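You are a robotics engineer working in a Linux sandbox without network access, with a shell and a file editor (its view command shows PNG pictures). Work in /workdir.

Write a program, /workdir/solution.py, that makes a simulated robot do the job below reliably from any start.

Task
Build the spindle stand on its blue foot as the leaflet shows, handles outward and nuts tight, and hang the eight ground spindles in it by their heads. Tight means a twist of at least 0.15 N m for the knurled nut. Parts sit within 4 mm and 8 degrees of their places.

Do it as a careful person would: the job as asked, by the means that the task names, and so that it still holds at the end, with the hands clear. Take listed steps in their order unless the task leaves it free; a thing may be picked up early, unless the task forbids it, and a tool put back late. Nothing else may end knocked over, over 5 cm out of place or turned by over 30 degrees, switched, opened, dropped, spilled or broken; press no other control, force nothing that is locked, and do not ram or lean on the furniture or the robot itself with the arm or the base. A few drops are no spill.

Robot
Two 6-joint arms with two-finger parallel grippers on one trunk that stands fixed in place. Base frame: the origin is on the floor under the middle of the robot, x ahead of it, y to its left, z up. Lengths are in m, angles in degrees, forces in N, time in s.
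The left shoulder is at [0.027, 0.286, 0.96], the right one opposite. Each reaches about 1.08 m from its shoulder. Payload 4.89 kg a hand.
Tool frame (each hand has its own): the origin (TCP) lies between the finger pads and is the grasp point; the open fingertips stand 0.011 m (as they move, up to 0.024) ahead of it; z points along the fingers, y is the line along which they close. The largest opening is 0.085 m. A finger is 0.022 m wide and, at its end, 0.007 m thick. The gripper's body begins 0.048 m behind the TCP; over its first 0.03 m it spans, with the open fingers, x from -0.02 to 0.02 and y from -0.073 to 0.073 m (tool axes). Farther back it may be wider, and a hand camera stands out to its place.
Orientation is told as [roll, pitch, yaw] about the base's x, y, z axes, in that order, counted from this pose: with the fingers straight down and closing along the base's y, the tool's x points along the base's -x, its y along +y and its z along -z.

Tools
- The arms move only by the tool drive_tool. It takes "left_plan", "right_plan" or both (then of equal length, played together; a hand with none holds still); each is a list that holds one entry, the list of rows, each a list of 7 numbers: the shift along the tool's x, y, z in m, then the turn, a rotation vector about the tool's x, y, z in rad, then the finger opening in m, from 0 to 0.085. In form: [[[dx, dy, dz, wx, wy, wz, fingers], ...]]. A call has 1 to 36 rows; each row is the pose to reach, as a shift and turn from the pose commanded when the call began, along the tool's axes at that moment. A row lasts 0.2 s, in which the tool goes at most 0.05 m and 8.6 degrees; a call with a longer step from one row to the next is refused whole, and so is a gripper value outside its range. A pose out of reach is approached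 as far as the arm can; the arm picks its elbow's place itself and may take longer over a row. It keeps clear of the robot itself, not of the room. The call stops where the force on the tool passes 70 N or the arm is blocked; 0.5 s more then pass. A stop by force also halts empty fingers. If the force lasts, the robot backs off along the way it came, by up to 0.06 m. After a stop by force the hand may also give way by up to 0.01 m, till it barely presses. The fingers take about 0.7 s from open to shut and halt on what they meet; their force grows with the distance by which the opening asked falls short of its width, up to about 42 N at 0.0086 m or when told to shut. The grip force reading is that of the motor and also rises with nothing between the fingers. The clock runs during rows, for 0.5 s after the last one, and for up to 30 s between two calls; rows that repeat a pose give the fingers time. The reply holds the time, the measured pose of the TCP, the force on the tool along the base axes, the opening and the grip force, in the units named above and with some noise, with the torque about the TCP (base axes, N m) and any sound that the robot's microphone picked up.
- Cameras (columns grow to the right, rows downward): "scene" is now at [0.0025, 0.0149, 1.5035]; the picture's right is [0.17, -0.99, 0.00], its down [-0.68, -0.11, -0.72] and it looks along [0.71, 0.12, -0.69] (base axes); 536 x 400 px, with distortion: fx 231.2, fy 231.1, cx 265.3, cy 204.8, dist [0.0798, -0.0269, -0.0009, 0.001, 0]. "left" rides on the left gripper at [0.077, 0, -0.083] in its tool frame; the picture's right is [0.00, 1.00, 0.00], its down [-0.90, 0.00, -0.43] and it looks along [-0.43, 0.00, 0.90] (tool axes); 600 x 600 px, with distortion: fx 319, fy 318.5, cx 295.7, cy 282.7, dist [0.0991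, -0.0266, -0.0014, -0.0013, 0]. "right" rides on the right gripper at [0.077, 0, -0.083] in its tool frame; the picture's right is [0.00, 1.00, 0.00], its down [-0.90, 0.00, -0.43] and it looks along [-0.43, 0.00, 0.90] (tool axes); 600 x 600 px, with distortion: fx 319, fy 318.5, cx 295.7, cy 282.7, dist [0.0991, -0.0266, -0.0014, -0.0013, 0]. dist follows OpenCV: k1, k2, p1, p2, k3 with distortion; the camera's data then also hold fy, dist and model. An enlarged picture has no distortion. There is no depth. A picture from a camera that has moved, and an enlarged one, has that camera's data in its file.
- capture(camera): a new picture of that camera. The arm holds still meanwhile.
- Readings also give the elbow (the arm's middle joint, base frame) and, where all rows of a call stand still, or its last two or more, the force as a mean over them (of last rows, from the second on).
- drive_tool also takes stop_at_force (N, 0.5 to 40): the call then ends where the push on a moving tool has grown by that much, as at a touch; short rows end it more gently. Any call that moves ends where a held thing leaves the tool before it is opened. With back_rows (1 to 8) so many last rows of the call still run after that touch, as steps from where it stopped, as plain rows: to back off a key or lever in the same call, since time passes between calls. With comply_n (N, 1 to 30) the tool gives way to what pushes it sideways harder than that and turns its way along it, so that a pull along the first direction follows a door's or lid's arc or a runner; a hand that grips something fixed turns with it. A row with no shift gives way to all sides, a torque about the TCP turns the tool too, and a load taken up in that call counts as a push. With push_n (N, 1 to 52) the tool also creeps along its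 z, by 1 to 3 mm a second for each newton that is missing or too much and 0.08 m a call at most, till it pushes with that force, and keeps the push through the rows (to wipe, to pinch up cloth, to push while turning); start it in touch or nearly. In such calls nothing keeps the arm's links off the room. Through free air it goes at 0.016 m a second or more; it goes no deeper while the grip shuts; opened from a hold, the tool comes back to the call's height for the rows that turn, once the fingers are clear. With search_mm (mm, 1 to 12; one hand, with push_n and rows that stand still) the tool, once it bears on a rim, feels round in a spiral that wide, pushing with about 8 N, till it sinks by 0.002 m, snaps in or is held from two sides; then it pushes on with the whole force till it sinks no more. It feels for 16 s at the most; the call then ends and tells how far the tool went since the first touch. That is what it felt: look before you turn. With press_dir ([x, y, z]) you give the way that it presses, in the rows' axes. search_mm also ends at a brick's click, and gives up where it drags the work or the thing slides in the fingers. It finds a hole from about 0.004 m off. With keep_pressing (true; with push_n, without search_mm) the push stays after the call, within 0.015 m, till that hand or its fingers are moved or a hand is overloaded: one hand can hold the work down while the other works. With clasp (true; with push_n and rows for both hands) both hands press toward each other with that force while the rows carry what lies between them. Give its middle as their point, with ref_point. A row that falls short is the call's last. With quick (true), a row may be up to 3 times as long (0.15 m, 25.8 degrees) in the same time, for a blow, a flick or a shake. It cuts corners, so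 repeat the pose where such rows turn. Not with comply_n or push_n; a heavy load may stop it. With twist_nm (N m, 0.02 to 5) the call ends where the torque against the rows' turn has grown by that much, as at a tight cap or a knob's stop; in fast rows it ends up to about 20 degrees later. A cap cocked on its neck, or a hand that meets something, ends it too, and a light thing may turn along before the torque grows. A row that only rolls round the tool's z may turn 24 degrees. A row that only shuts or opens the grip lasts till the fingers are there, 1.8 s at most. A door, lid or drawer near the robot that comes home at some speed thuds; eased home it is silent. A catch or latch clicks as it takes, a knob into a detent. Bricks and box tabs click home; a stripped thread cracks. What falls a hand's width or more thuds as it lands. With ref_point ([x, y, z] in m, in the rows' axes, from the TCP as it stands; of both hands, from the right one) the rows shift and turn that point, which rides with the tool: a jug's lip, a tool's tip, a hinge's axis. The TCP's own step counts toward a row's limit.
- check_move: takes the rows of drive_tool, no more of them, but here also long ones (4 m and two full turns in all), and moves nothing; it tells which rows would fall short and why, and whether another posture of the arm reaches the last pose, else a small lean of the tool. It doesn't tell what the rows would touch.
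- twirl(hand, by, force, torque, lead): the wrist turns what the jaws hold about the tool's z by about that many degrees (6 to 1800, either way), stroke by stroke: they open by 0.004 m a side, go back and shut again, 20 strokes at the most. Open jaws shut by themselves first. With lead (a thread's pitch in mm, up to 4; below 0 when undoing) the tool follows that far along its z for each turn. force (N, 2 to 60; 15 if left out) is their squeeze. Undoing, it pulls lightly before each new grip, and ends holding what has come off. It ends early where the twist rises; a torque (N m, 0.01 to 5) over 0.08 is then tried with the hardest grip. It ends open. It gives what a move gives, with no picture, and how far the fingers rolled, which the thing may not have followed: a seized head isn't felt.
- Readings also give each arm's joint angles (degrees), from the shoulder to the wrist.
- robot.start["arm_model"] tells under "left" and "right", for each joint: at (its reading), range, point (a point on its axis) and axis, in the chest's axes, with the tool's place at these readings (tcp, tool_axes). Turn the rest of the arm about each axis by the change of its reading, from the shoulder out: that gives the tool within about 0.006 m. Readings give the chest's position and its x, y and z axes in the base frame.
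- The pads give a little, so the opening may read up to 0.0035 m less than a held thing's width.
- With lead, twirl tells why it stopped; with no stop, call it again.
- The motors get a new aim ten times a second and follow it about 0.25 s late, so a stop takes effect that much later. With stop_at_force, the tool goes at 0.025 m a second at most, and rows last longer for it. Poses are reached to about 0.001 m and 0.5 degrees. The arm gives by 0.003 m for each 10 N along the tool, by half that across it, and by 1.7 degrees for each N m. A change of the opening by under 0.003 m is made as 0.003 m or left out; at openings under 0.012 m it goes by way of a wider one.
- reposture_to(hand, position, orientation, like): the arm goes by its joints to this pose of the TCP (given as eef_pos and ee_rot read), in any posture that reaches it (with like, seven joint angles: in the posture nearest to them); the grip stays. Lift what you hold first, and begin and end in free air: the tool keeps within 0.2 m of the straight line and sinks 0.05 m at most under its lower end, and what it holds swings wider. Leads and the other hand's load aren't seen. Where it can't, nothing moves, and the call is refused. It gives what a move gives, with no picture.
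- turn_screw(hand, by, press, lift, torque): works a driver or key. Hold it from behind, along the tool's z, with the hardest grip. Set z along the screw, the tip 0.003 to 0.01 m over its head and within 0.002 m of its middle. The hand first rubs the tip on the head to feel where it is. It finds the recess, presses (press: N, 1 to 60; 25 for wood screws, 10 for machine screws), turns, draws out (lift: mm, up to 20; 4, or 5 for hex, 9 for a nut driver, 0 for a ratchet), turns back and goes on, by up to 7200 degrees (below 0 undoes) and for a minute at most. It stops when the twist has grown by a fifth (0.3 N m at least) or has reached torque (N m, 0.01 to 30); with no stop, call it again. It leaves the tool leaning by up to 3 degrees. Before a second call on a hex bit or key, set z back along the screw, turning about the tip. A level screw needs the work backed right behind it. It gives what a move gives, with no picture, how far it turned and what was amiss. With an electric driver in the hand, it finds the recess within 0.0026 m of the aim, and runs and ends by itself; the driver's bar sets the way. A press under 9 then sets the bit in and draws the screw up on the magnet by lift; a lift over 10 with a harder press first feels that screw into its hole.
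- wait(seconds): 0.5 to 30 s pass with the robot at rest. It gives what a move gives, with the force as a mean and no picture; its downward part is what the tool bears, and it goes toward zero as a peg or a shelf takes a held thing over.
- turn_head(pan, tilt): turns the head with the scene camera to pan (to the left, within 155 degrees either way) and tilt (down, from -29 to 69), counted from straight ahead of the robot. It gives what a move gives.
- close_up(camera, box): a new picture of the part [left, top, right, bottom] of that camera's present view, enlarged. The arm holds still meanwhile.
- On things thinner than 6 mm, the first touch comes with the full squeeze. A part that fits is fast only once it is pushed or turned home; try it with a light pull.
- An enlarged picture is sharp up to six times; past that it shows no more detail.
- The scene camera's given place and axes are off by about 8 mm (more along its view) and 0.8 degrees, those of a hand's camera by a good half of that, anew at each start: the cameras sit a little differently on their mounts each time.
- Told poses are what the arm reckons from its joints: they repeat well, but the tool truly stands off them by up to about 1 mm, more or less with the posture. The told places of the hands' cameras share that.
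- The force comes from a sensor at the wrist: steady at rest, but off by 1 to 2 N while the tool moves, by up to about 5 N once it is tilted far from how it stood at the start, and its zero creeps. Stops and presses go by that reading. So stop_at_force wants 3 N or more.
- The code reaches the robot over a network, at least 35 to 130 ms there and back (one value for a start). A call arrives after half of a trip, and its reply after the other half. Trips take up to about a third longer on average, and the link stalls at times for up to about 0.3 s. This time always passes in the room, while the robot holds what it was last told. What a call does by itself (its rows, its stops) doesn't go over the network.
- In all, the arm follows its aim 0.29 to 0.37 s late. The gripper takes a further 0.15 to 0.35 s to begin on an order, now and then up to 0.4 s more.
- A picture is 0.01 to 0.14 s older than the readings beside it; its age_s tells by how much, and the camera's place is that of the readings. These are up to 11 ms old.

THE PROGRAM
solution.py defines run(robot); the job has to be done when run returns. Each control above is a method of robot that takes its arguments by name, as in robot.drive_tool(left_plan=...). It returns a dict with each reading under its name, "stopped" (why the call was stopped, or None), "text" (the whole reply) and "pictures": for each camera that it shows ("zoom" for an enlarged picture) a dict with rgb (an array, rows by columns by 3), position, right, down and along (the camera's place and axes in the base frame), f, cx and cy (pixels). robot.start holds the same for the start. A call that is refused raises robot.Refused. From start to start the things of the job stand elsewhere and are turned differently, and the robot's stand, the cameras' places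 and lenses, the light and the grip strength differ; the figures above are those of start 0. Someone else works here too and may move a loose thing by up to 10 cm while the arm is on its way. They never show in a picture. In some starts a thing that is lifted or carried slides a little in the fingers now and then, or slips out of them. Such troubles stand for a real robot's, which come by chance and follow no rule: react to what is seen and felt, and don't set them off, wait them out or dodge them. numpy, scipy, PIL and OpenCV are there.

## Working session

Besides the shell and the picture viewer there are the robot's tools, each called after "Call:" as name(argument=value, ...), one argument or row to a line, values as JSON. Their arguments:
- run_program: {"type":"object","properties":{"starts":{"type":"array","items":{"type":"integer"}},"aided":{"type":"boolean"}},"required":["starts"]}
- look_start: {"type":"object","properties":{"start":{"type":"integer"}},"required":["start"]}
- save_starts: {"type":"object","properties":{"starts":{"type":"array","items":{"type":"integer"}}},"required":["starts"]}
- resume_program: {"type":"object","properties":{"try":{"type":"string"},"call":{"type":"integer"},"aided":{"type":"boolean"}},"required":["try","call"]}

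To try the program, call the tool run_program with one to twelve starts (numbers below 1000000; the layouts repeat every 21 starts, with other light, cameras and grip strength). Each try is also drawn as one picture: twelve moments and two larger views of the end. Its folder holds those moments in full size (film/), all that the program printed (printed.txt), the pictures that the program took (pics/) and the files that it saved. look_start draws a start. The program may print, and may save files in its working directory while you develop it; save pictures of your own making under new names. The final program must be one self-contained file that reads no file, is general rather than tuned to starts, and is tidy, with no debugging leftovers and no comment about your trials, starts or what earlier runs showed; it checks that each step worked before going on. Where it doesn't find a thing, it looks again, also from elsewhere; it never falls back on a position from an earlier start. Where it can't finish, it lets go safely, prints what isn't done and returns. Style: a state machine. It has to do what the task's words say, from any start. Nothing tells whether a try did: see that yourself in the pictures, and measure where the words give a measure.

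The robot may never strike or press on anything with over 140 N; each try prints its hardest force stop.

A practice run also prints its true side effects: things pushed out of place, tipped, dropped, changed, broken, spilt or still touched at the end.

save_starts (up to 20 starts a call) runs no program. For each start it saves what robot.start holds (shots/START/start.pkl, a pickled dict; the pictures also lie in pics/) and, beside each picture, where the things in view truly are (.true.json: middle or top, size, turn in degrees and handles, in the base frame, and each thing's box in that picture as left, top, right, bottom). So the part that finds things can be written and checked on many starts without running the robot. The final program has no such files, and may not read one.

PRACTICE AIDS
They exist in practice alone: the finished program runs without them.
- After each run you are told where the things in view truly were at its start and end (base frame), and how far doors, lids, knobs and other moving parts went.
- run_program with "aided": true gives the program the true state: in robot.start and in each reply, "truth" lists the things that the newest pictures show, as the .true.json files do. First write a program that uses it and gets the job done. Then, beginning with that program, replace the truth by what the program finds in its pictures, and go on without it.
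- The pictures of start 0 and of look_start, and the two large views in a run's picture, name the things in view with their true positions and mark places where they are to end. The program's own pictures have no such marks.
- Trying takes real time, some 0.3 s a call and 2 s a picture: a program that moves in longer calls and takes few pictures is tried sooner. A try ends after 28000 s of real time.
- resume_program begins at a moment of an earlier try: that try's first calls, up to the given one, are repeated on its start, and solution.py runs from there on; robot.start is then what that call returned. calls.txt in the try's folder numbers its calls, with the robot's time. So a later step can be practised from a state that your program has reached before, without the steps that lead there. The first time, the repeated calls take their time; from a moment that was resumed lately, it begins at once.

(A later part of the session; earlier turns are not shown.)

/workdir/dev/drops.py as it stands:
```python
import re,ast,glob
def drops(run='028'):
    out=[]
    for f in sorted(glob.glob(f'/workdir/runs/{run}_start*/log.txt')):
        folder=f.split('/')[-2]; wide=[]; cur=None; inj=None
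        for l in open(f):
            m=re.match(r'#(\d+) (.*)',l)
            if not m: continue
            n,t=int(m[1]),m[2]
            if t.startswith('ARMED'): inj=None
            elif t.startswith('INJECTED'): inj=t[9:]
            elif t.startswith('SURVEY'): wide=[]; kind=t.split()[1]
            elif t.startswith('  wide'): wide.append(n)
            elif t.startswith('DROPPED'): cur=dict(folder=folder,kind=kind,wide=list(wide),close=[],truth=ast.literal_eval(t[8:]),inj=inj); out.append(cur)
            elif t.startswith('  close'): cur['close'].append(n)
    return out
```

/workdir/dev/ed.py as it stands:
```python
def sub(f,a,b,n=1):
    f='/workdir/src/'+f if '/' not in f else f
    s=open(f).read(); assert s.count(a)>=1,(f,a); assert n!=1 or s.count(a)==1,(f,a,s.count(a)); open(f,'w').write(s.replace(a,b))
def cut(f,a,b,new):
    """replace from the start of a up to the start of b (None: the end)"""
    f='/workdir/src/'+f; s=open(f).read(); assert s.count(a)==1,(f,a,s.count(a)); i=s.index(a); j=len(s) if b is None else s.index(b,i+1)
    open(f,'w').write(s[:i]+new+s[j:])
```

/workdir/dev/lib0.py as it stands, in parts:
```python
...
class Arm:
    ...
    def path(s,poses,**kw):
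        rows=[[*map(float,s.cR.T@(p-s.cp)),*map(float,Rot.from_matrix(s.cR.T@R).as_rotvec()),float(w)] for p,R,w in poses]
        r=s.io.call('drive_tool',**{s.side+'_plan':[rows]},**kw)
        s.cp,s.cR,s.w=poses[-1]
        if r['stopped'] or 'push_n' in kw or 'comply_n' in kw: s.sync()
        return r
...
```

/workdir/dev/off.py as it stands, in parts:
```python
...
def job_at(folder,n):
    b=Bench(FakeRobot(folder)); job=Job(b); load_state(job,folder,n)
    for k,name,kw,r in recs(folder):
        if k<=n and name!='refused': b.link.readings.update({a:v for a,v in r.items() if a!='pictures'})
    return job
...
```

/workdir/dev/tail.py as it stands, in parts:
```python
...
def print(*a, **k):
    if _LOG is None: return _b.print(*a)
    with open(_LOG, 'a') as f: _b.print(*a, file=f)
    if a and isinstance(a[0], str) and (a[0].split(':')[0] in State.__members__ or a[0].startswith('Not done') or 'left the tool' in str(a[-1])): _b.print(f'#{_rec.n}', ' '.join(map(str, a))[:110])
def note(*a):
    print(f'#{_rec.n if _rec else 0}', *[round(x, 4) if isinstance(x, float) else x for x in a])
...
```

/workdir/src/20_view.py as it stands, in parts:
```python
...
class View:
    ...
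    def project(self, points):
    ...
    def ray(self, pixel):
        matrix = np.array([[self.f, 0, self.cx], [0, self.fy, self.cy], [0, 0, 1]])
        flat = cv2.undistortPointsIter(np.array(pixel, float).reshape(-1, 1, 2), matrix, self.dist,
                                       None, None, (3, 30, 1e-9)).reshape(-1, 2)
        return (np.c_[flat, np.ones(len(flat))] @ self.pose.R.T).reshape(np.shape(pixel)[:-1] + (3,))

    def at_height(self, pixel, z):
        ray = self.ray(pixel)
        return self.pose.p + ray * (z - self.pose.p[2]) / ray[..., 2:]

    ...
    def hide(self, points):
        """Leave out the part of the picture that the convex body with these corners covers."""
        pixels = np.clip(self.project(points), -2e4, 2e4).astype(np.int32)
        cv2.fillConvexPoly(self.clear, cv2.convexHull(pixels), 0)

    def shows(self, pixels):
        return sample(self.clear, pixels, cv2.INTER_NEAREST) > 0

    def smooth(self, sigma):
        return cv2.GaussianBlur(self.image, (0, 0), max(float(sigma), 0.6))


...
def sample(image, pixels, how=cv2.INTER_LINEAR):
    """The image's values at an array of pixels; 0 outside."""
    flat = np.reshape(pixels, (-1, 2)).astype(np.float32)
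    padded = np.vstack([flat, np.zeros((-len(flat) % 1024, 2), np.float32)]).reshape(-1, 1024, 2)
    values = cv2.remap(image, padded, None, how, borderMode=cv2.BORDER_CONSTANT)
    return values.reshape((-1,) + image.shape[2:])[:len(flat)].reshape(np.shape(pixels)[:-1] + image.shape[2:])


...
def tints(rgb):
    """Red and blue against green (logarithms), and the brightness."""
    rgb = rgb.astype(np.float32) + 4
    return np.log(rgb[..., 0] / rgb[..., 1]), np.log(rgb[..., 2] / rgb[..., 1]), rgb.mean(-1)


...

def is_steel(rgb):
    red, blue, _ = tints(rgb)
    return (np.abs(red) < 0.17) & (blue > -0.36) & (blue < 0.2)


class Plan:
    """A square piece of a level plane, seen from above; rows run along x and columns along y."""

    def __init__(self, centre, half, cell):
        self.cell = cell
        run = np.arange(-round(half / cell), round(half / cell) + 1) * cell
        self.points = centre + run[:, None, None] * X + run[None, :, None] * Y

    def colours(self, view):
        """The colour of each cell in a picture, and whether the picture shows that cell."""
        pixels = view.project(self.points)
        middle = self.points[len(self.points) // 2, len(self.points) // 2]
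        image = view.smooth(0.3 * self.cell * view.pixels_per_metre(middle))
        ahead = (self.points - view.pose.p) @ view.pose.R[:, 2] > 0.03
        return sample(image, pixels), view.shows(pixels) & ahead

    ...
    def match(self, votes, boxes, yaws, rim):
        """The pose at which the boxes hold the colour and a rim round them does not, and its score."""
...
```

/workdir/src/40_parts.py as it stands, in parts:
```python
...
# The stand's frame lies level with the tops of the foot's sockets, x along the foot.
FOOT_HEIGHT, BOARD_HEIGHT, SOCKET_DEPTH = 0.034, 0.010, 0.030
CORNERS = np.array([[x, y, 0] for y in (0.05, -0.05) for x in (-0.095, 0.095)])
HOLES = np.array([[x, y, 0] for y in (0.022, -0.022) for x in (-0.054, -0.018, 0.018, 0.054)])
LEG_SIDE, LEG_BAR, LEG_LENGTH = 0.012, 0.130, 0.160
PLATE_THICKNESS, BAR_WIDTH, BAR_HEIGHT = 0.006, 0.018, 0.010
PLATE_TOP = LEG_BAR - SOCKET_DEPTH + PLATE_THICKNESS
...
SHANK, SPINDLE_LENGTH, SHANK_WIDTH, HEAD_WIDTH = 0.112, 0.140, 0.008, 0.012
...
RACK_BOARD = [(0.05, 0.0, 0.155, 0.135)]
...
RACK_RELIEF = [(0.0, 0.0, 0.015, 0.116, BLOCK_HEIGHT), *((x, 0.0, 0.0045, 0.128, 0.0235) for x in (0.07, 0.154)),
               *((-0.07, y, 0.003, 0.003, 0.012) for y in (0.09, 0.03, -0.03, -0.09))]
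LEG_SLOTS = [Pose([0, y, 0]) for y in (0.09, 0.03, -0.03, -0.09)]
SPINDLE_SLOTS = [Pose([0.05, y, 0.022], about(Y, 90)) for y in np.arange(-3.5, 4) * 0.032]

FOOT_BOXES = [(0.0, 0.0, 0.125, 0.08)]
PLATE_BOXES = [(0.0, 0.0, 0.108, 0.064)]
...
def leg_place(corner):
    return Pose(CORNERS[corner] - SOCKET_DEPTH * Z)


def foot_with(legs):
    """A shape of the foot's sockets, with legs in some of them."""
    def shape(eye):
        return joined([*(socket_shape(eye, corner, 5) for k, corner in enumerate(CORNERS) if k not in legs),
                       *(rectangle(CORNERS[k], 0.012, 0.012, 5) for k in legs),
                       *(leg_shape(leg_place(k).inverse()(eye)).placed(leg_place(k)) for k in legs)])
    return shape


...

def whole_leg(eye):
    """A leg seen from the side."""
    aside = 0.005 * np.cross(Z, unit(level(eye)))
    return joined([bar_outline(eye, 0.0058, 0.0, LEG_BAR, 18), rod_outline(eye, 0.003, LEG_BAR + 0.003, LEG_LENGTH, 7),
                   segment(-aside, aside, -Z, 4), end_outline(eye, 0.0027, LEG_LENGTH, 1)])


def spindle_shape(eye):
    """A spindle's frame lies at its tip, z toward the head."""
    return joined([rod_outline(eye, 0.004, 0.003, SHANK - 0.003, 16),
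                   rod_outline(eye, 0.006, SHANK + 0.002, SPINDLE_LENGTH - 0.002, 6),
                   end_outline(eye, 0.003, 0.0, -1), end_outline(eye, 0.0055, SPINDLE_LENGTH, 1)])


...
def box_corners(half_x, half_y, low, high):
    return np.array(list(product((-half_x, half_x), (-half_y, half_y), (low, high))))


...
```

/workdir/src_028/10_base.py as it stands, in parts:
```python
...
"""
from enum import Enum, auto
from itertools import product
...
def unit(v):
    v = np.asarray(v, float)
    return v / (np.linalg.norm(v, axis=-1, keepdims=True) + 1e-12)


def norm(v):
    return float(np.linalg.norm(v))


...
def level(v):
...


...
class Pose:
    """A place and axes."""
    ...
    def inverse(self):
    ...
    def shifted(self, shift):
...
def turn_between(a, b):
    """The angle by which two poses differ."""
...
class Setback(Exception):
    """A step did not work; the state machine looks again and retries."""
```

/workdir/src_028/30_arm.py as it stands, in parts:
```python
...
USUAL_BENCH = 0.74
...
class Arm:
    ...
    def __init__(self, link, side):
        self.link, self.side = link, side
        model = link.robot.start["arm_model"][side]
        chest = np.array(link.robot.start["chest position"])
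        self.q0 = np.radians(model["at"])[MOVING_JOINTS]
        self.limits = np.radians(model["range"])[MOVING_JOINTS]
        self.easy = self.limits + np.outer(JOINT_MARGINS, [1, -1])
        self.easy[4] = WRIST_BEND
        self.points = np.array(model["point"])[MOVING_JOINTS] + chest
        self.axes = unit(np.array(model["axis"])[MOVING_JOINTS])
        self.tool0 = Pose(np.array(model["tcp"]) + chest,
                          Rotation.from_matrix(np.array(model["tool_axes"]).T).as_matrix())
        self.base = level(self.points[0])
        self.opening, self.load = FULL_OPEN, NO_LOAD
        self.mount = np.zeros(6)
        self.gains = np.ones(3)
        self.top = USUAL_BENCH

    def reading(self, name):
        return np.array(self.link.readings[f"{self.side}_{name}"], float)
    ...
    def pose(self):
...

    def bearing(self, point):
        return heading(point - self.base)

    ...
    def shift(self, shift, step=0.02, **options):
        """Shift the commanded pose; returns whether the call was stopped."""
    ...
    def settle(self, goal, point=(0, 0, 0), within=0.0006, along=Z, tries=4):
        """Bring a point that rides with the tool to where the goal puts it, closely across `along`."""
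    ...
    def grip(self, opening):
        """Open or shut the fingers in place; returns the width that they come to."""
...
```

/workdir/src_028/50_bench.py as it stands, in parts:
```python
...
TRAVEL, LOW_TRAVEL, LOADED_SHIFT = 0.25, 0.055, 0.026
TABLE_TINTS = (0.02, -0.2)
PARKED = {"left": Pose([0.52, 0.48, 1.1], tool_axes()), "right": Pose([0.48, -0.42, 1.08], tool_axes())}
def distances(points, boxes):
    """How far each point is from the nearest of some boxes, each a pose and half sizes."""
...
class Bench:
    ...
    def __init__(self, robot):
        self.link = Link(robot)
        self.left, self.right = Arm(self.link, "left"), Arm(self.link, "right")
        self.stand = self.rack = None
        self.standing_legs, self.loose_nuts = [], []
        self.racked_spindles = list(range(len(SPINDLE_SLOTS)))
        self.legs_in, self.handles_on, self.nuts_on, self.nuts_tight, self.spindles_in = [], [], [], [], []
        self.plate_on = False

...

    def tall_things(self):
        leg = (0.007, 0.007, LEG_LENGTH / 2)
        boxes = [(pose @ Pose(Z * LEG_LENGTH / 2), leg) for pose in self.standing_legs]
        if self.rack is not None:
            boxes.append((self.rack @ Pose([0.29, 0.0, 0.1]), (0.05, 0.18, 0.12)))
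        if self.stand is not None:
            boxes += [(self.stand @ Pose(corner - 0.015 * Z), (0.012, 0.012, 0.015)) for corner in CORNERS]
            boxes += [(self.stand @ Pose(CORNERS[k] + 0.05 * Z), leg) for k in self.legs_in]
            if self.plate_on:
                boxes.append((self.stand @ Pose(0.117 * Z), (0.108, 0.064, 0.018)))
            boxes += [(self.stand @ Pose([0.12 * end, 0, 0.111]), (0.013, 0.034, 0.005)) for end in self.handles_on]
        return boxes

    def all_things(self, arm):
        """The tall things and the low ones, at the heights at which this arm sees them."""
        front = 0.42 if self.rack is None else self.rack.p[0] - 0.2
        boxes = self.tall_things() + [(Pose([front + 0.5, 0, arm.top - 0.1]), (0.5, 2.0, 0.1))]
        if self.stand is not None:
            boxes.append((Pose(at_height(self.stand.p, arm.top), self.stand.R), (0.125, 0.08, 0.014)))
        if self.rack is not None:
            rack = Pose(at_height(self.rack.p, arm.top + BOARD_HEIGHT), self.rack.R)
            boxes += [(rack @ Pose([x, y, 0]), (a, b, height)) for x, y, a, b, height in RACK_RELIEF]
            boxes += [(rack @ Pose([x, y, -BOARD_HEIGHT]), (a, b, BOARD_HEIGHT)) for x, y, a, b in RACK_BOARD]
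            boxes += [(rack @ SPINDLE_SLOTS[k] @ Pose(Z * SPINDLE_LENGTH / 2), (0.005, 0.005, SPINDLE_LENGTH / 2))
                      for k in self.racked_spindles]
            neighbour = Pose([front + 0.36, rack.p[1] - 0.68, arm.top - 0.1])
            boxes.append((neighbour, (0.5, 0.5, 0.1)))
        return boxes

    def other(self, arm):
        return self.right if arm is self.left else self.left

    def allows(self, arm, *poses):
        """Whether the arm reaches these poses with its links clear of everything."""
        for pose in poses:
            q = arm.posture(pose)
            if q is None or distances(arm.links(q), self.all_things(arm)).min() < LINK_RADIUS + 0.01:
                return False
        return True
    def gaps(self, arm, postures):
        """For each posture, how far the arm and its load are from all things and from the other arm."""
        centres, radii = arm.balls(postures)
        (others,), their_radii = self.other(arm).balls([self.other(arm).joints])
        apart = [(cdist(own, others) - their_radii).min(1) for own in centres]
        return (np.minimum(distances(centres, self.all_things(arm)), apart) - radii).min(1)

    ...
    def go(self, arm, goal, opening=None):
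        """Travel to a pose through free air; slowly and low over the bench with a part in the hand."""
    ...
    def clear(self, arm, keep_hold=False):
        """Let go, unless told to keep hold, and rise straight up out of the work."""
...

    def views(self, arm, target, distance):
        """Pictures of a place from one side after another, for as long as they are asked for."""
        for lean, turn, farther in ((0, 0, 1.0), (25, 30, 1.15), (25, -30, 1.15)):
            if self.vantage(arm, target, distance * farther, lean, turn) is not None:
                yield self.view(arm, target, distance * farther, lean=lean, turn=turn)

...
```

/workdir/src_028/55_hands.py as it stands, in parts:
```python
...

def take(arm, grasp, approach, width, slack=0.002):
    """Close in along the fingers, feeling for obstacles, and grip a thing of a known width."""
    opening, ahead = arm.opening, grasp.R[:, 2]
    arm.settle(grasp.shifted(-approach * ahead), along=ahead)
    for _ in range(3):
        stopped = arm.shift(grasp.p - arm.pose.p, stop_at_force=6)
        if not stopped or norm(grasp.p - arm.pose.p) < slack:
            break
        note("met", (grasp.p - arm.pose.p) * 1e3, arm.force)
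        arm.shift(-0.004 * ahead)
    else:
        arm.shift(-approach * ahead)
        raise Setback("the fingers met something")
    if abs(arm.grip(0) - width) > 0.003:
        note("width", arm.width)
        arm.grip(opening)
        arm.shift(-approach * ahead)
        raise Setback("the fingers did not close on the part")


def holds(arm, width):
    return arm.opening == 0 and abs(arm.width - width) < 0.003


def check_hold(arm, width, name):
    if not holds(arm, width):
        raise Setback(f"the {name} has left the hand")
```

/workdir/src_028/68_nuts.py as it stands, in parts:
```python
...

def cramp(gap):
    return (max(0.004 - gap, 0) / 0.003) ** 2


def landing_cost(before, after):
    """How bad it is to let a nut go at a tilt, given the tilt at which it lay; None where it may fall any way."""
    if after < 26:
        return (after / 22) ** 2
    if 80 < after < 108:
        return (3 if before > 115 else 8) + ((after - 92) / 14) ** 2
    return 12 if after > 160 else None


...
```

View /workdir/pics/m.png

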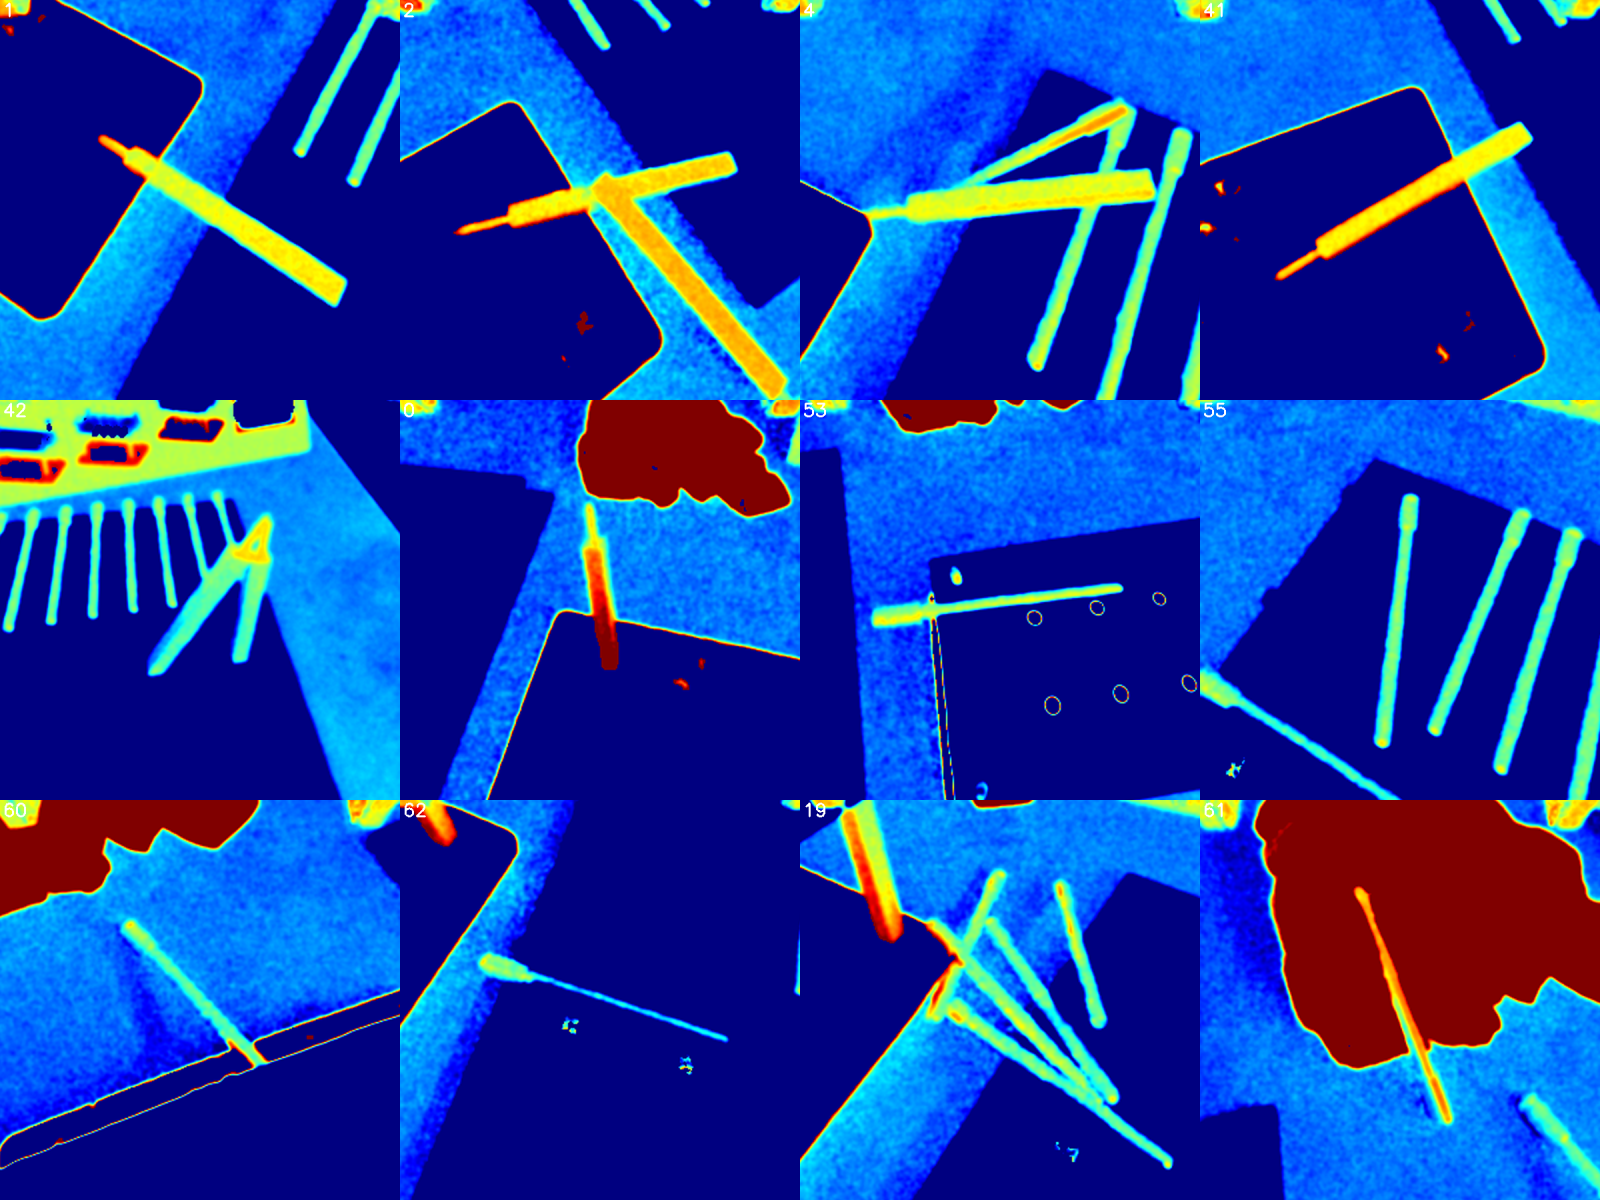

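```bash
cd /workdir && cat > src/57_rods.py <<'E'


# ---------------------------------------------------------------- legs and spindles that lie about


class Rod:
    """A kind of long steel part, made of pieces (length, width); its frame lies at its lower end, z along it."""

    def __init__(self, name, pieces, width, spins):
        self.name, self.width, self.spins = name, width, spins
        self.length = sum(length for length, _ in pieces)
        marks, start = [], 0.0
        for length, breadth in pieces:
            for z, side in product(np.arange(start + 0.003, start + length - 0.002, 0.005), (-1, 1)):
                marks += [(z, side * (breadth / 2 - 0.002), 1), (z, side * (breadth / 2 + 0.002), -1)]
            start += length
        for inside, side in product((0.002, 0.004), (-0.001, 0.001)):
            marks += [(z, side, weight) for z, weight in ((inside, 1), (-inside, -1), (start - inside, 1), (start + inside, -1))]
        self.marks = np.array(marks)

    def outline(self, pose):
        return pose(box_corners(0.008, 0.008, -0.002, self.length + 0.002))


LEG = Rod("leg", [(LEG_BAR, 0.014), (LEG_LENGTH - LEG_BAR, 0.005)], LEG_SIDE, range(0, 360, 90))
SPINDLE = Rod("spindle", [(SHANK, SHANK_WIDTH), (SPINDLE_LENGTH - SHANK, HEAD_WIDTH)], SHANK_WIDTH, range(0, 360, 15))


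def steel_map(view, known):
    """The picture as a map of how much each point looks like steel, without the known parts."""
    view = copy(view)
    red, blue, _ = tints(view.smooth(0.8))
    view.image = cv2.GaussianBlur(np.clip((blue + 0.19) / 0.06, 0, 1) * (blue < 0.25) * (np.abs(red) < 0.17), (0, 0), 0.8)
    view.clear = view.clear.copy()
    for corners in known:
        view.hide(corners)
    return view


def silhouette(maps, marks, starts, ends):
    """How well rods that run from these starts toward these ends fit the steel in the maps, up to 1."""
    along, total = unit(ends - starts)[:, None], 0.0
    for view in maps:
        across = unit(np.cross(along, starts[:, None] - view.pose.p))
        pixels = view.project(starts[:, None] + along * marks[:, :1] + across * marks[:, 1:2])
        total = total + np.where(view.shows(pixels), sample(view.image, pixels), 0.3) @ marks[:, 2]
    return 2 * total / len(marks) / len(maps)


def rod_along(maps, rod, view, streak, top):
    """The two ends of the rod that one map shows as a streak and that fits all maps best; and its score."""
    heights = top + np.arange(0.003, 0.165, 0.004)[:, None]
    rays = streak([[-0.04, 0, 0], [0.04, 0, 0]]) - view.pose.p
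    first, second = (view.pose.p + ray * (heights - view.pose.p[2]) / ray[2] for ray in rays)
    a, b = np.repeat(first, len(second), 0), np.tile(second, (len(first), 1))
    middles, along = (a + b) / 2, unit(b - a)
    plain = rod.marks[(rod.marks[:, 0] > 0.01) & (rod.marks[:, 0] < 0.07)]
    line = silhouette(maps, plain, middles - 0.04 * along, middles).argmax()
    middles = middles[line] + np.arange(-0.07, 0.07, 0.003)[:, None] * along[line]
    fits, chance = [], np.random.default_rng(0)
    for way in (along[line], -along[line]):
        trials = middles[:, None] + np.outer([-0.5, 0.5], way) * rod.length
        for spread in (0.004, 0.003, 0.003, 0.002, 0.0015, 0.001, 0.0007, 0.0005):
            scores = silhouette(maps, rod.marks, trials[:, 0], trials[:, 1])
            ends = trials[np.argsort(-scores)[:6]].mean(0)
            trials = ends + spread * chance.normal(size=(200, 2, 3))
        fits.append((ends, scores.max()))
    return max(fits, key=lambda fit: fit[1])


def rod_in(maps, rod, centre, half, top):
    """The pose of the rod that the maps show best round a place, and its score."""
    fits = []
    for view, height in product(maps, (0.018, 0.11)):
        plan = Plan(at_height(centre, top + height), half, 0.002)
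        steel, seen = plan.colours(view)
        votes = (2 * steel - 1) * seen
        for _ in range(2):
            streak, score = plan.match(votes, [(0.0, 0.0, 0.04, rod.width / 2)], range(0, 180, 4), 0.006)
            votes[(np.abs(streak.inverse()(plan.points))[..., :2] < [0.1, rod.width]).all(-1)] = 0
            if score > 0.25:
                fits.append(rod_along(maps, rod, view, streak, top))
    if not fits:
        return None, 0.0
    (start, end), score = max(fits, key=lambda fit: fit[1])
    along = unit(end - start)
    aside = unit(np.cross(Z if abs(along[2]) < 0.8 else X, along))
    note(rod.name, start, along, score, sorted(round(fit[1], 2) for fit in fits))
    return Pose(start, np.column_stack([np.cross(aside, along), aside, along])), score
E
python3 - <<'E'
import sys; sys.path.insert(0,'dev')
from ed import *
cut('40_parts.py','def whole_leg(eye):','def spindle_shape(eye):','')
cut('20_view.py','def is_steel(rgb):','class Plan:','')
sub('10_base.py','from enum import','from copy import copy\nfrom enum import')
E
cat > dev/r1.py <<'E'
exec(open('dev/off.py').read()); exec(open('dev/drops.py').read())
D=drops(); verbose='-v' in sys.argv; ims=[]
if not verbose: note=lambda *a:None
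for i in [int(a) for a in sys.argv[1:] if a[0]!='-']:
    d=D[i]; rod=LEG if d['kind']=='leg' else SPINDLE; c=np.array(d['truth']['centre']); b=job_at(d['folder'],d['wide'][0]).bench
    T=[np.array(t['centre']) for n in d['wide'] for t in view(d['folder'],n).reply['truth'] if 'leg' in t['name'] or 'spindle' in t['name']]
    known=[(SPINDLE,b.rack@s) for s in SPINDLE_SLOTS]+[(LEG,p) for p in [b.rack@s for s in LEG_SLOTS]+[b.stand@leg_place(k) for k in range(4)]]+[(SPINDLE,b.stand@Pose(h+(PLATE_TOP-SHANK)*Z)) for h in HOLES]
    known=[r.outline(p) for r,p in known if any(norm(p(r.length/2*Z)-t)<0.004 for t in T)]
    for name,ns,cen,half in (('R',d['wide'][:3],b.rack([0.03,0.03,0]),0.27),('L',d['wide'][3:],b.stand.p,0.27),('C',d['close'],c,0.13)):
        vs=[seen(d['folder'],n) for n in ns]; t=time.time()
        p,s=rod_in([steel_map(v,known) for v in vs],rod,cen,half,b.top)
        print(i,d['kind'],name,f'off {norm(level(c-cen)):.2f}','true',c,d['truth']['tilt'],'|',p and ((p(rod.length/2*Z)-c)*1e3).round(1),p and f"t{p.tilt:.0f} {s:.2f}",f'{time.time()-t:.0f}s',flush=True)
E
(python3 dev/r1.py 0 1 2 4 41 42 43 > /tmp/a.txt 2>&1 &  python3 dev/r1.py 11 53 54 55 56 60 61 62 63 > /tmp/b.txt 2>&1; wait); cat /tmp/a.txt /tmp/b.txt
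```

```text
0 leg R off 0.36 true [0.753 0.211 0.824] 5 | [ 214.7 -547.1    5.5] t69 0.32 3s
0 leg L off 0.09 true [0.753 0.211 0.824] 5 | [-0.5 -1.9  1.1] t6 0.67 3s
0 leg C off 0.00 true [0.753 0.211 0.824] 5 | [ 0.8 -0.5  2.9] t5 0.71 1s
1 leg R off 0.12 true [ 0.714 -0.033  0.773] 105 | [-0.8 -0.8  0.8] t104 0.69 4s
1 leg L off 0.16 true [ 0.714 -0.033  0.773] 105 | [ 0.6 -2.1  1.8] t105 0.72 3s
1 leg C off 0.00 true [ 0.714 -0.033  0.773] 105 | [-0.6 -0.8  0. ] t104 0.81 1s
2 leg R off 0.15 true [ 0.701 -0.006  0.761] 86 | [-0.4 -1.   2. ] t86 0.73 4s
2 leg L off 0.13 true [ 0.701 -0.006  0.761] 86 | [ 51.9 215.2  65. ] t5 0.66 4s
2 leg C off 0.00 true [ 0.701 -0.006  0.761] 86 | [ 1.3 -2.2  2.6] t87 0.75 2s
4 leg R off 0.12 true [ 0.824 -0.054  0.769] 103 | [-123.1   47.1   -6.7] t86 0.73 4s
4 leg L off 0.22 true [ 0.824 -0.054  0.769] 103 | [-71.7 262.9  56.7] t6 0.65 4s
4 leg C off 0.00 true [ 0.824 -0.054  0.769] 103 | [-0.1  1.5 -2.6] t102 0.52 2s
41 leg R off 0.19 true [0.754 0.134 0.757] 98 | [-0.5 -4.1  0.1] t98 0.67 4s
41 leg L off 0.09 true [0.754 0.134 0.757] 98 | [-3.2 -2.7  0.8] t99 0.73 4s
41 leg C off 0.00 true [0.754 0.134 0.757] 98 | [-2.6 -2.1  0.2] t99 0.86 1s
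42 leg R off 0.10 true [ 0.763 -0.144  0.843] 26 | [ -9.6 274.  -86. ] t98 0.67 4s
42 leg L off 0.36 true [ 0.763 -0.144  0.843] 26 | [-12.2 275.5 -85.4] t100 0.73 4s
42 leg C off 0.00 true [ 0.763 -0.144  0.843] 26 | [-1.  -1.3 -1.6] t27 0.49 2s
43 leg R off 0.13 true [ 0.764 -0.175  0.83 ] 4 | [-10.6 305.  -73. ] t98 0.67 4s
43 leg L off 0.40 true [ 0.764 -0.175  0.83 ] 4 | [-13.2 306.5 -72.4] t100 0.73 4s
43 leg C off 0.00 true [ 0.764 -0.175  0.83 ] 4 | [-0.9 -2.2  9.3] t4 0.52 2s
11 spindle R off 0.10 true [ 0.753 -0.076  0.768] 109 | [ 4.3  6.6 -2.3] t110 0.54 3s
11 spindle L off 0.23 true [ 0.753 -0.076  0.768] 109 | [199.5 357.3  40.4] t99 0.36 3s
11 spindle C off 0.00 true [ 0.753 -0.076  0.768] 109 | [ 4.6  5.2 -2.4] t111 0.66 1s
53 spindle R off 0.36 true [0.774 0.311 0.884] 90 | [ 317.5 -131.4 -135.6] t89 0.39 3s
53 spindle L off 0.08 true [0.774 0.311 0.884] 90 | [-0.9  1.4  0.2] t90 0.57 3s
53 spindle C off 0.00 true [0.774 0.311 0.884] 90 | [-1.1  1.   0.3] t90 0.69 1s
54 spindle R off 0.04 true [ 0.785 -0.012  0.755] 89 | [306.1 191.3  -5.9] t88 0.40 4s
54 spindle L off 0.26 true [ 0.785 -0.012  0.755] 89 | [-12.4 324.4 129.5] t90 0.57 4s
54 spindle C off 0.00 true [ 0.785 -0.012  0.755] 89 | [-50.3 124.4 -15.7] t90 0.43 1s
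55 spindle R off 0.08 true [ 0.865 -0.021  0.774] 88 | [0.3 0.4 1.9] t87 0.76 3s
55 spindle L off 0.29 true [ 0.865 -0.021  0.774] 88 | [-91.7 334.  109.8] t90 0.57 4s
55 spindle C off 0.00 true [ 0.865 -0.021  0.774] 88 | [0.1 0.5 2. ] t87 0.89 1s
56 spindle R off 0.08 true [ 0.876 -0.059  0.775] 85 | [-0.3 -0.5  2.5] t84 0.78 4s
56 spindle L off 0.33 true [ 0.876 -0.059  0.775] 85 | [-102.7  371.3  108.8] t89 0.57 4s
56 spindle C off 0.00 true [ 0.876 -0.059  0.775] 85 | [ 0.1 -0.3  1.3] t84 0.90 1s
60 spindle R off 0.29 true [0.85  0.144 0.755] 98 | [189.3 -66.2  -6.5] t88 0.41 4s
60 spindle L off 0.11 true [0.85  0.144 0.755] 98 | [157.  139.9  60. ] t108 0.33 4s
60 spindle C off 0.00 true [0.85  0.144 0.755] 98 | [125.9 127.5  73.5] t133 0.59 2s
61 spindle R off 0.42 true [0.968 0.234 0.782] 122 | [  74.8 -155.5  -34.5] t90 0.42 4s
61 spindle L off 0.25 true [0.968 0.234 0.782] 122 | [-81.4  18.   80.5] t130 0.42 4s
61 spindle C off 0.00 true [0.968 0.234 0.782] 122 | [-2.4 -0.5  3.4] t59 0.68 2s
62 spindle R off 0.05 true [ 0.745 -0.087  0.755] 89 | [297.7 165.   -7.7] t90 0.42 4s
62 spindle L off 0.22 true [ 0.745 -0.087  0.755] 89 | [247.9 378.5  42.1] t78 0.44 4s
62 spindle C off 0.00 true [ 0.745 -0.087  0.755] 89 | [308.2  38.8 -12.1] t87 0.38 1s
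63 spindle R off 0.10 true [ 0.78  -0.034  0.762] 90 | [2.3 4.9 0.3] t92 0.60 4s
63 spindle L off 0.17 true [ 0.78  -0.034  0.762] 90 | [233.8 328.9  42.9] t70 0.41 3s
63 spindle C off 0.00 true [ 0.78  -0.034  0.762] 90 | [2.2 4.7 0.2] t91 0.74 1s
```

```bash
cd /workdir && python3 - <<'E'
import sys; sys.path.insert(0,'dev')
from ed import *
# ---- finer model of the stand and the plate's board
sub('40_parts.py','FOOT_HEIGHT, BOARD_HEIGHT, SOCKET_DEPTH = 0.034, 0.010, 0.030\n','''FOOT_HEIGHT, BOARD_HEIGHT, SOCKET_DEPTH = 0.034, 0.010, 0.030
FOOT_RELIEF = [(0.0, 0.0, 0.125, 0.08, 0.004), *((x, 0.0, 0.002, 0.08, 0.014) for x in (-0.123, 0.123)),
               *((0.0, y, 0.125, 0.002, 0.014) for y in (-0.078, 0.078))]
''')
sub('40_parts.py','FOOT_BOXES =','''# The frame of the plate's board lies on the bench, under the middle of the two rails.
RAIL_HEIGHT = 0.032
RAILS_RELIEF = [(0.0, -0.075, 0.135, 0.155, BOARD_HEIGHT), *((0.0, y, 0.055, 0.005, RAIL_HEIGHT) for y in (-0.036, 0.036))]

FOOT_BOXES =''')
sub('40_parts.py','def foot_with(legs):','''def spindle_place(hole):
    return Pose(HOLES[hole] + (PLATE_TOP - SHANK) * Z)


def foot_with(legs):''')
cut('50_bench.py','    def tall_things(self):','    def other(self, arm):','''    def tall_things(self):
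        leg = (0.007, 0.007, LEG_LENGTH / 2)
        boxes = [(pose @ Pose(Z * LEG_LENGTH / 2), leg) for pose in self.standing_legs]
        if self.rack is not None:
            boxes.append((self.rack @ Pose([0.29, 0.0, 0.1]), (0.05, 0.18, 0.12)))
        if self.stand is not None:
            parts = [(corner - 0.015 * Z, (0.012, 0.012, 0.015)) for corner in CORNERS]
            parts += [(CORNERS[k] + 0.05 * Z, leg) for k in self.legs_in]
            parts += [(0.103 * Z, (0.108, 0.064, 0.003))] * self.plate_on
            parts += [([x * end, 0, 0.111], half) for end in self.handles_on
                      for x, half in ((0.095, (0.009, 0.062, 0.005)), (0.12, (0.013, 0.034, 0.005)))]
            parts += [(CORNERS[k] + 0.124 * Z, (0.011, 0.011, 0.008)) for k in self.nuts_on]
            parts += [(HOLES[k] + 0.064 * Z, (0.006, 0.006, SPINDLE_LENGTH / 2)) for k in self.spindles_in]
            boxes += [(self.stand @ Pose(middle), half) for middle, half in parts]
        return boxes

    def all_things(self, arm):
        """The tall things and the low ones, at the heights at which this arm sees them."""
        def relief(pose, base, blocks):
            frame = Pose(at_height(pose.p, arm.top + base), pose.R)
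            return [(frame @ Pose([x, y, 0]), (a, b, height)) for x, y, a, b, height in blocks]

        front = 0.42 if self.rack is None else self.rack.p[0] - 0.2
        boxes = self.tall_things() + [(Pose([front + 0.5, 0, arm.top - 0.1]), (0.5, 2.0, 0.1))]
        if self.stand is not None:
            boxes += relief(self.stand, 0, FOOT_RELIEF)
        if self.rails is not None:
            boxes += relief(self.rails, 0, RAILS_RELIEF)
        if self.rack is not None:
            boxes += relief(self.rack, 0, [(*RACK_BOARD[0], BOARD_HEIGHT)]) + relief(self.rack, BOARD_HEIGHT, RACK_RELIEF)
            rack = Pose(at_height(self.rack.p, arm.top + BOARD_HEIGHT), self.rack.R)
            boxes += [(rack @ SPINDLE_SLOTS[k] @ Pose(Z * SPINDLE_LENGTH / 2), (0.005, 0.005, SPINDLE_LENGTH / 2))
                      for k in self.racked_spindles]
            neighbour = Pose([front + 0.36, rack.p[1] - 0.68, arm.top - 0.1])
            boxes.append((neighbour, (0.5, 0.5, 0.1)))
        return boxes

''')
sub('50_bench.py','''        return (np.minimum(distances(centres, self.all_things(arm)), apart) - radii).min(1)''','''        over_plate = [(self.stand @ Pose(0.117 * Z), (0.108, 0.064, 0.018))] if self.plate_on else []
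        return (np.minimum(distances(centres, self.all_things(arm) + over_plate), apart) - radii).min(1)''')
sub('50_bench.py','self.stand = self.rack = None\n        self.standing_legs, self.loose_nuts = [], []','self.stand = self.rack = self.rails = None\n        self.standing_legs, self.loose_nuts = [], []')
sub('50_bench.py','''    def views(self, arm, target, distance):
        """Pictures of a place from one side after another, for as long as they are asked for."""
        for lean, turn, farther in ((0, 0, 1.0), (25, 30, 1.15), (25, -30, 1.15)):
''','''    def views(self, arm, target, distance, sides=FROM_THE_FRONT):
        """Pictures of a place from one side after another, for as long as they are asked for."""
        for lean, turn, farther in sides:
''')
sub('50_bench.py','TABLE_TINTS =','''FROM_THE_FRONT = ((0, 0, 1.0), (25, 30, 1.15), (25, -30, 1.15))
FROM_ALL_ROUND = ((20, 80, 1.0), (-20, 0, 1.0), (20, 0, 1.0), (20, -80, 1.0))
TABLE_TINTS =''')
# ---- grasps that failed are not tried again
sub('30_arm.py','''        self.top = USUAL_BENCH
''','''        self.top = USUAL_BENCH
        self.failed_grasps, self.last_grasp = [], None
''')
sub('30_arm.py','''    def bearing(self, point):''','''    def failed_at(self, grasp):
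        """Whether a grasp much like this one has been tried in vain."""
        return any(norm(grasp.p - old.p) < 0.008 and turn_between(grasp, old) < 14 for old in self.failed_grasps)

    def bearing(self, point):''')
cut('55_hands.py','def take(arm','def holds(','''def take(arm, grasp, approach, width, slack=0.002):
    """Close in along the fingers, feeling for obstacles, and grip a thing of a known width."""
    opening, ahead = arm.opening, grasp.R[:, 2]
    arm.settle(grasp.shifted(-approach * ahead), along=ahead)
    for _ in range(3):
        stopped = arm.shift(grasp.p - arm.pose.p, stop_at_force=6)
        if not stopped or norm(grasp.p - arm.pose.p) < slack:
            if abs(arm.grip(0) - width) < 0.003:
                arm.last_grasp = arm.pose
                return
            note("width", arm.width)
            arm.grip(opening)
            break
        note("met", (grasp.p - arm.pose.p) * 1e3, arm.force)
        arm.shift(-0.004 * ahead)
    arm.shift(-approach * ahead)
    arm.failed_grasps.append(grasp)
    raise Setback("the fingers could not take hold")


def lift(arm, rise, name):
    """Raise the part that has just been taken, and check that it came along."""
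    width = arm.width
    arm.shift(rise, step=0.01)
    check_hold(arm, width, name)


def set_down(bench, arm, place, over=0.035):
    """Bring the hand to a pose, or as near it from above as what it holds allows, and let go."""
    bench.go(arm, place.shifted(over * Z))
    arm.shift(-(over + 0.004) * Z, step=0.003, stop_at_force=5)
    note("set down", (arm.pose.p - place.p) * 1e3, arm.force)
    arm.grip(arm.width + 0.012)
    arm.shift(0.035 * unit(Z - arm.pose.R[:, 2]), step=0.01)


def cramp(gap):
    return (np.maximum(0.004 - gap, 0) / 0.003) ** 2


''')
cut('68_nuts.py','def cramp(gap):','def landing_cost','')

sub('57_rods.py','''    view.clear = view.clear.copy()
''','''    view.clear = view.clear.copy()
''')
sub('57_rods.py','''    view.image = cv2.GaussianBlur(np.clip((blue + 0.19) / 0.06, 0, 1) * (blue < 0.25) * (np.abs(red) < 0.17), (0, 0), 0.8)
''','''    steel = np.clip((blue + 0.19) / 0.06, 0, 1) * (blue < 0.25) * (np.abs(red) < 0.17)
    steel = cv2.morphologyEx(steel, cv2.MORPH_OPEN, np.ones((3, 3))) - cv2.morphologyEx(steel, cv2.MORPH_OPEN, np.ones((41, 41)))
    view.image = cv2.GaussianBlur(steel, (0, 0), 0.8)
''')
cut('57_rods.py','def silhouette(','def rod_along(','''def silhouette(maps, marks, starts, ends):
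    """How well rods that run from these starts toward these ends fit the steel in the best three maps, up to 1."""
    along, scores = unit(ends - starts)[:, None], []
    for view in maps:
        across = unit(np.cross(along, starts[:, None] - view.pose.p))
        pixels = view.project(starts[:, None] + along * marks[:, :1] + across * marks[:, 1:2])
        scores.append(np.where(view.shows(pixels), sample(view.image, pixels), 0.3) @ marks[:, 2])
    return 2 * np.sort(scores, axis=0)[-3:].mean(0) / len(marks)


''')
E
(python3 dev/r1.py 0 1 2 4 41 42 > /tmp/a.txt 2>&1 &  python3 dev/r1.py 11 53 54 55 60 61 62 63 > /tmp/b.txt 2>&1; wait); cat /tmp/a.txt /tmp/b.txt | cut -c1-120
```

```text
0 leg R off 0.36 true [0.753 0.211 0.824] 5 | [ 369.9 -191.5  -61.7] t125 0.40 4s
0 leg L off 0.09 true [0.753 0.211 0.824] 5 | [-0.5 -1.9  1.2] t6 0.67 4s
0 leg C off 0.00 true [0.753 0.211 0.824] 5 | [ 0.8 -0.4  3.7] t5 0.72 1s
1 leg R off 0.12 true [ 0.714 -0.033  0.773] 105 | [-0.8 -0.9  0.8] t104 0.68 4s
1 leg L off 0.16 true [ 0.714 -0.033  0.773] 105 | [ 0.5 -2.4  1.9] t105 0.69 4s
1 leg C off 0.00 true [ 0.714 -0.033  0.773] 105 | [-0.6 -0.8  0. ] t104 0.82 1s
2 leg R off 0.15 true [ 0.701 -0.006  0.761] 86 | [-0.4 -1.2  2.2] t87 0.73 4s
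2 leg L off 0.13 true [ 0.701 -0.006  0.761] 86 | [ 51.8 215.2  64.8] t5 0.67 4s
2 leg C off 0.00 true [ 0.701 -0.006  0.761] 86 | [ 1.1 -2.2  2.6] t87 0.75 2s
4 leg R off 0.12 true [ 0.824 -0.054  0.769] 103 | [-123.1   46.9   -6.6] t86 0.73 4s
4 leg L off 0.22 true [ 0.824 -0.054  0.769] 103 | [-71.9 262.9  56.7] t6 0.66 4s
4 leg C off 0.00 true [ 0.824 -0.054  0.769] 103 | [-0.   1.5 -2.3] t102 0.52 2s
41 leg R off 0.19 true [0.754 0.134 0.757] 98 | [-0.4 -4.   0. ] t97 0.67 4s
41 leg L off 0.09 true [0.754 0.134 0.757] 98 | [-3.1 -2.7  0.4] t99 0.69 4s
41 leg C off 0.00 true [0.754 0.134 0.757] 98 | [-2.6 -2.4  0.2] t99 0.87 1s
42 leg R off 0.10 true [ 0.763 -0.144  0.843] 26 | [ -9.7 273.8 -85.9] t98 0.67 4s
42 leg L off 0.36 true [ 0.763 -0.144  0.843] 26 | [-12.1 275.3 -85.5] t100 0.70 3s
42 leg C off 0.00 true [ 0.763 -0.144  0.843] 26 | [  0.  -32.9  -3.2] t4 0.48 1s
11 spindle R off 0.10 true [ 0.753 -0.076  0.768] 109 | [ 4.4  6.5 -2.4] t110 0.54 4s
11 spindle L off 0.23 true [ 0.753 -0.076  0.768] 109 | [200.2 357.3  39.7] t99 0.38 4s
11 spindle C off 0.00 true [ 0.753 -0.076  0.768] 109 | [ 4.6  5.3 -2.5] t111 0.67 1s
53 spindle R off 0.36 true [0.774 0.311 0.884] 90 | [ 317.5 -131.5 -135.7] t89 0.39 4s
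53 spindle L off 0.08 true [0.774 0.311 0.884] 90 | [-1.   1.3  0.2] t90 0.56 4s
53 spindle C off 0.00 true [0.774 0.311 0.884] 90 | [-1.3  1.1  0.6] t90 0.70 1s
54 spindle R off 0.04 true [ 0.785 -0.012  0.755] 89 | [306.4 191.4  -6.2] t88 0.40 4s
54 spindle L off 0.26 true [ 0.785 -0.012  0.755] 89 | [-12.3 324.5 129.5] t90 0.56 4s
54 spindle C off 0.00 true [ 0.785 -0.012  0.755] 89 | [310.3   8.7 -12.1] t89 0.35 1s
55 spindle R off 0.08 true [ 0.865 -0.021  0.774] 88 | [0.5 0.5 1.8] t87 0.75 4s
55 spindle L off 0.29 true [ 0.865 -0.021  0.774] 88 | [-91.9 333.9 110. ] t90 0.56 3s
55 spindle C off 0.00 true [ 0.865 -0.021  0.774] 88 | [0.4 0.5 2. ] t87 0.89 1s
60 spindle R off 0.29 true [0.85  0.144 0.755] 98 | [189.8 -65.9  -7. ] t88 0.42 4s
60 spindle L off 0.11 true [0.85  0.144 0.755] 98 | [156.7 139.8  59.6] t108 0.34 4s
60 spindle C off 0.00 true [0.85  0.144 0.755] 98 | [126.1 128.3  71. ] t134 0.57 2s
61 spindle R off 0.42 true [0.968 0.234 0.782] 122 | [  74.7 -155.5  -34.2] t90 0.43 4s
61 spindle L off 0.25 true [0.968 0.234 0.782] 122 | [21.8 57.  16.6] t77 0.44 3s
61 spindle C off 0.00 true [0.968 0.234 0.782] 122 | [-2.6 -0.5  3.3] t59 0.68 1s
62 spindle R off 0.05 true [ 0.745 -0.087  0.755] 89 | [297.5 165.1  -7.3] t90 0.42 3s
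62 spindle L off 0.22 true [ 0.745 -0.087  0.755] 89 | [150.8 189.3 121.7] t68 0.41 3s
62 spindle C off 0.00 true [ 0.745 -0.087  0.755] 89 | [307.6  39.5 -11.7] t92 0.39 1s
63 spindle R off 0.10 true [ 0.78  -0.034  0.762] 90 | [ 3.1  6.2 -0.3] t93 0.60 4s
63 spindle L off 0.17 true [ 0.78  -0.034  0.762] 90 | [127.9 137.9 109.7] t114 0.43 3s
63 spindle C off 0.00 true [ 0.78  -0.034  0.762] 90 | [2.2 4.9 0.4] t91 0.76 1s
```

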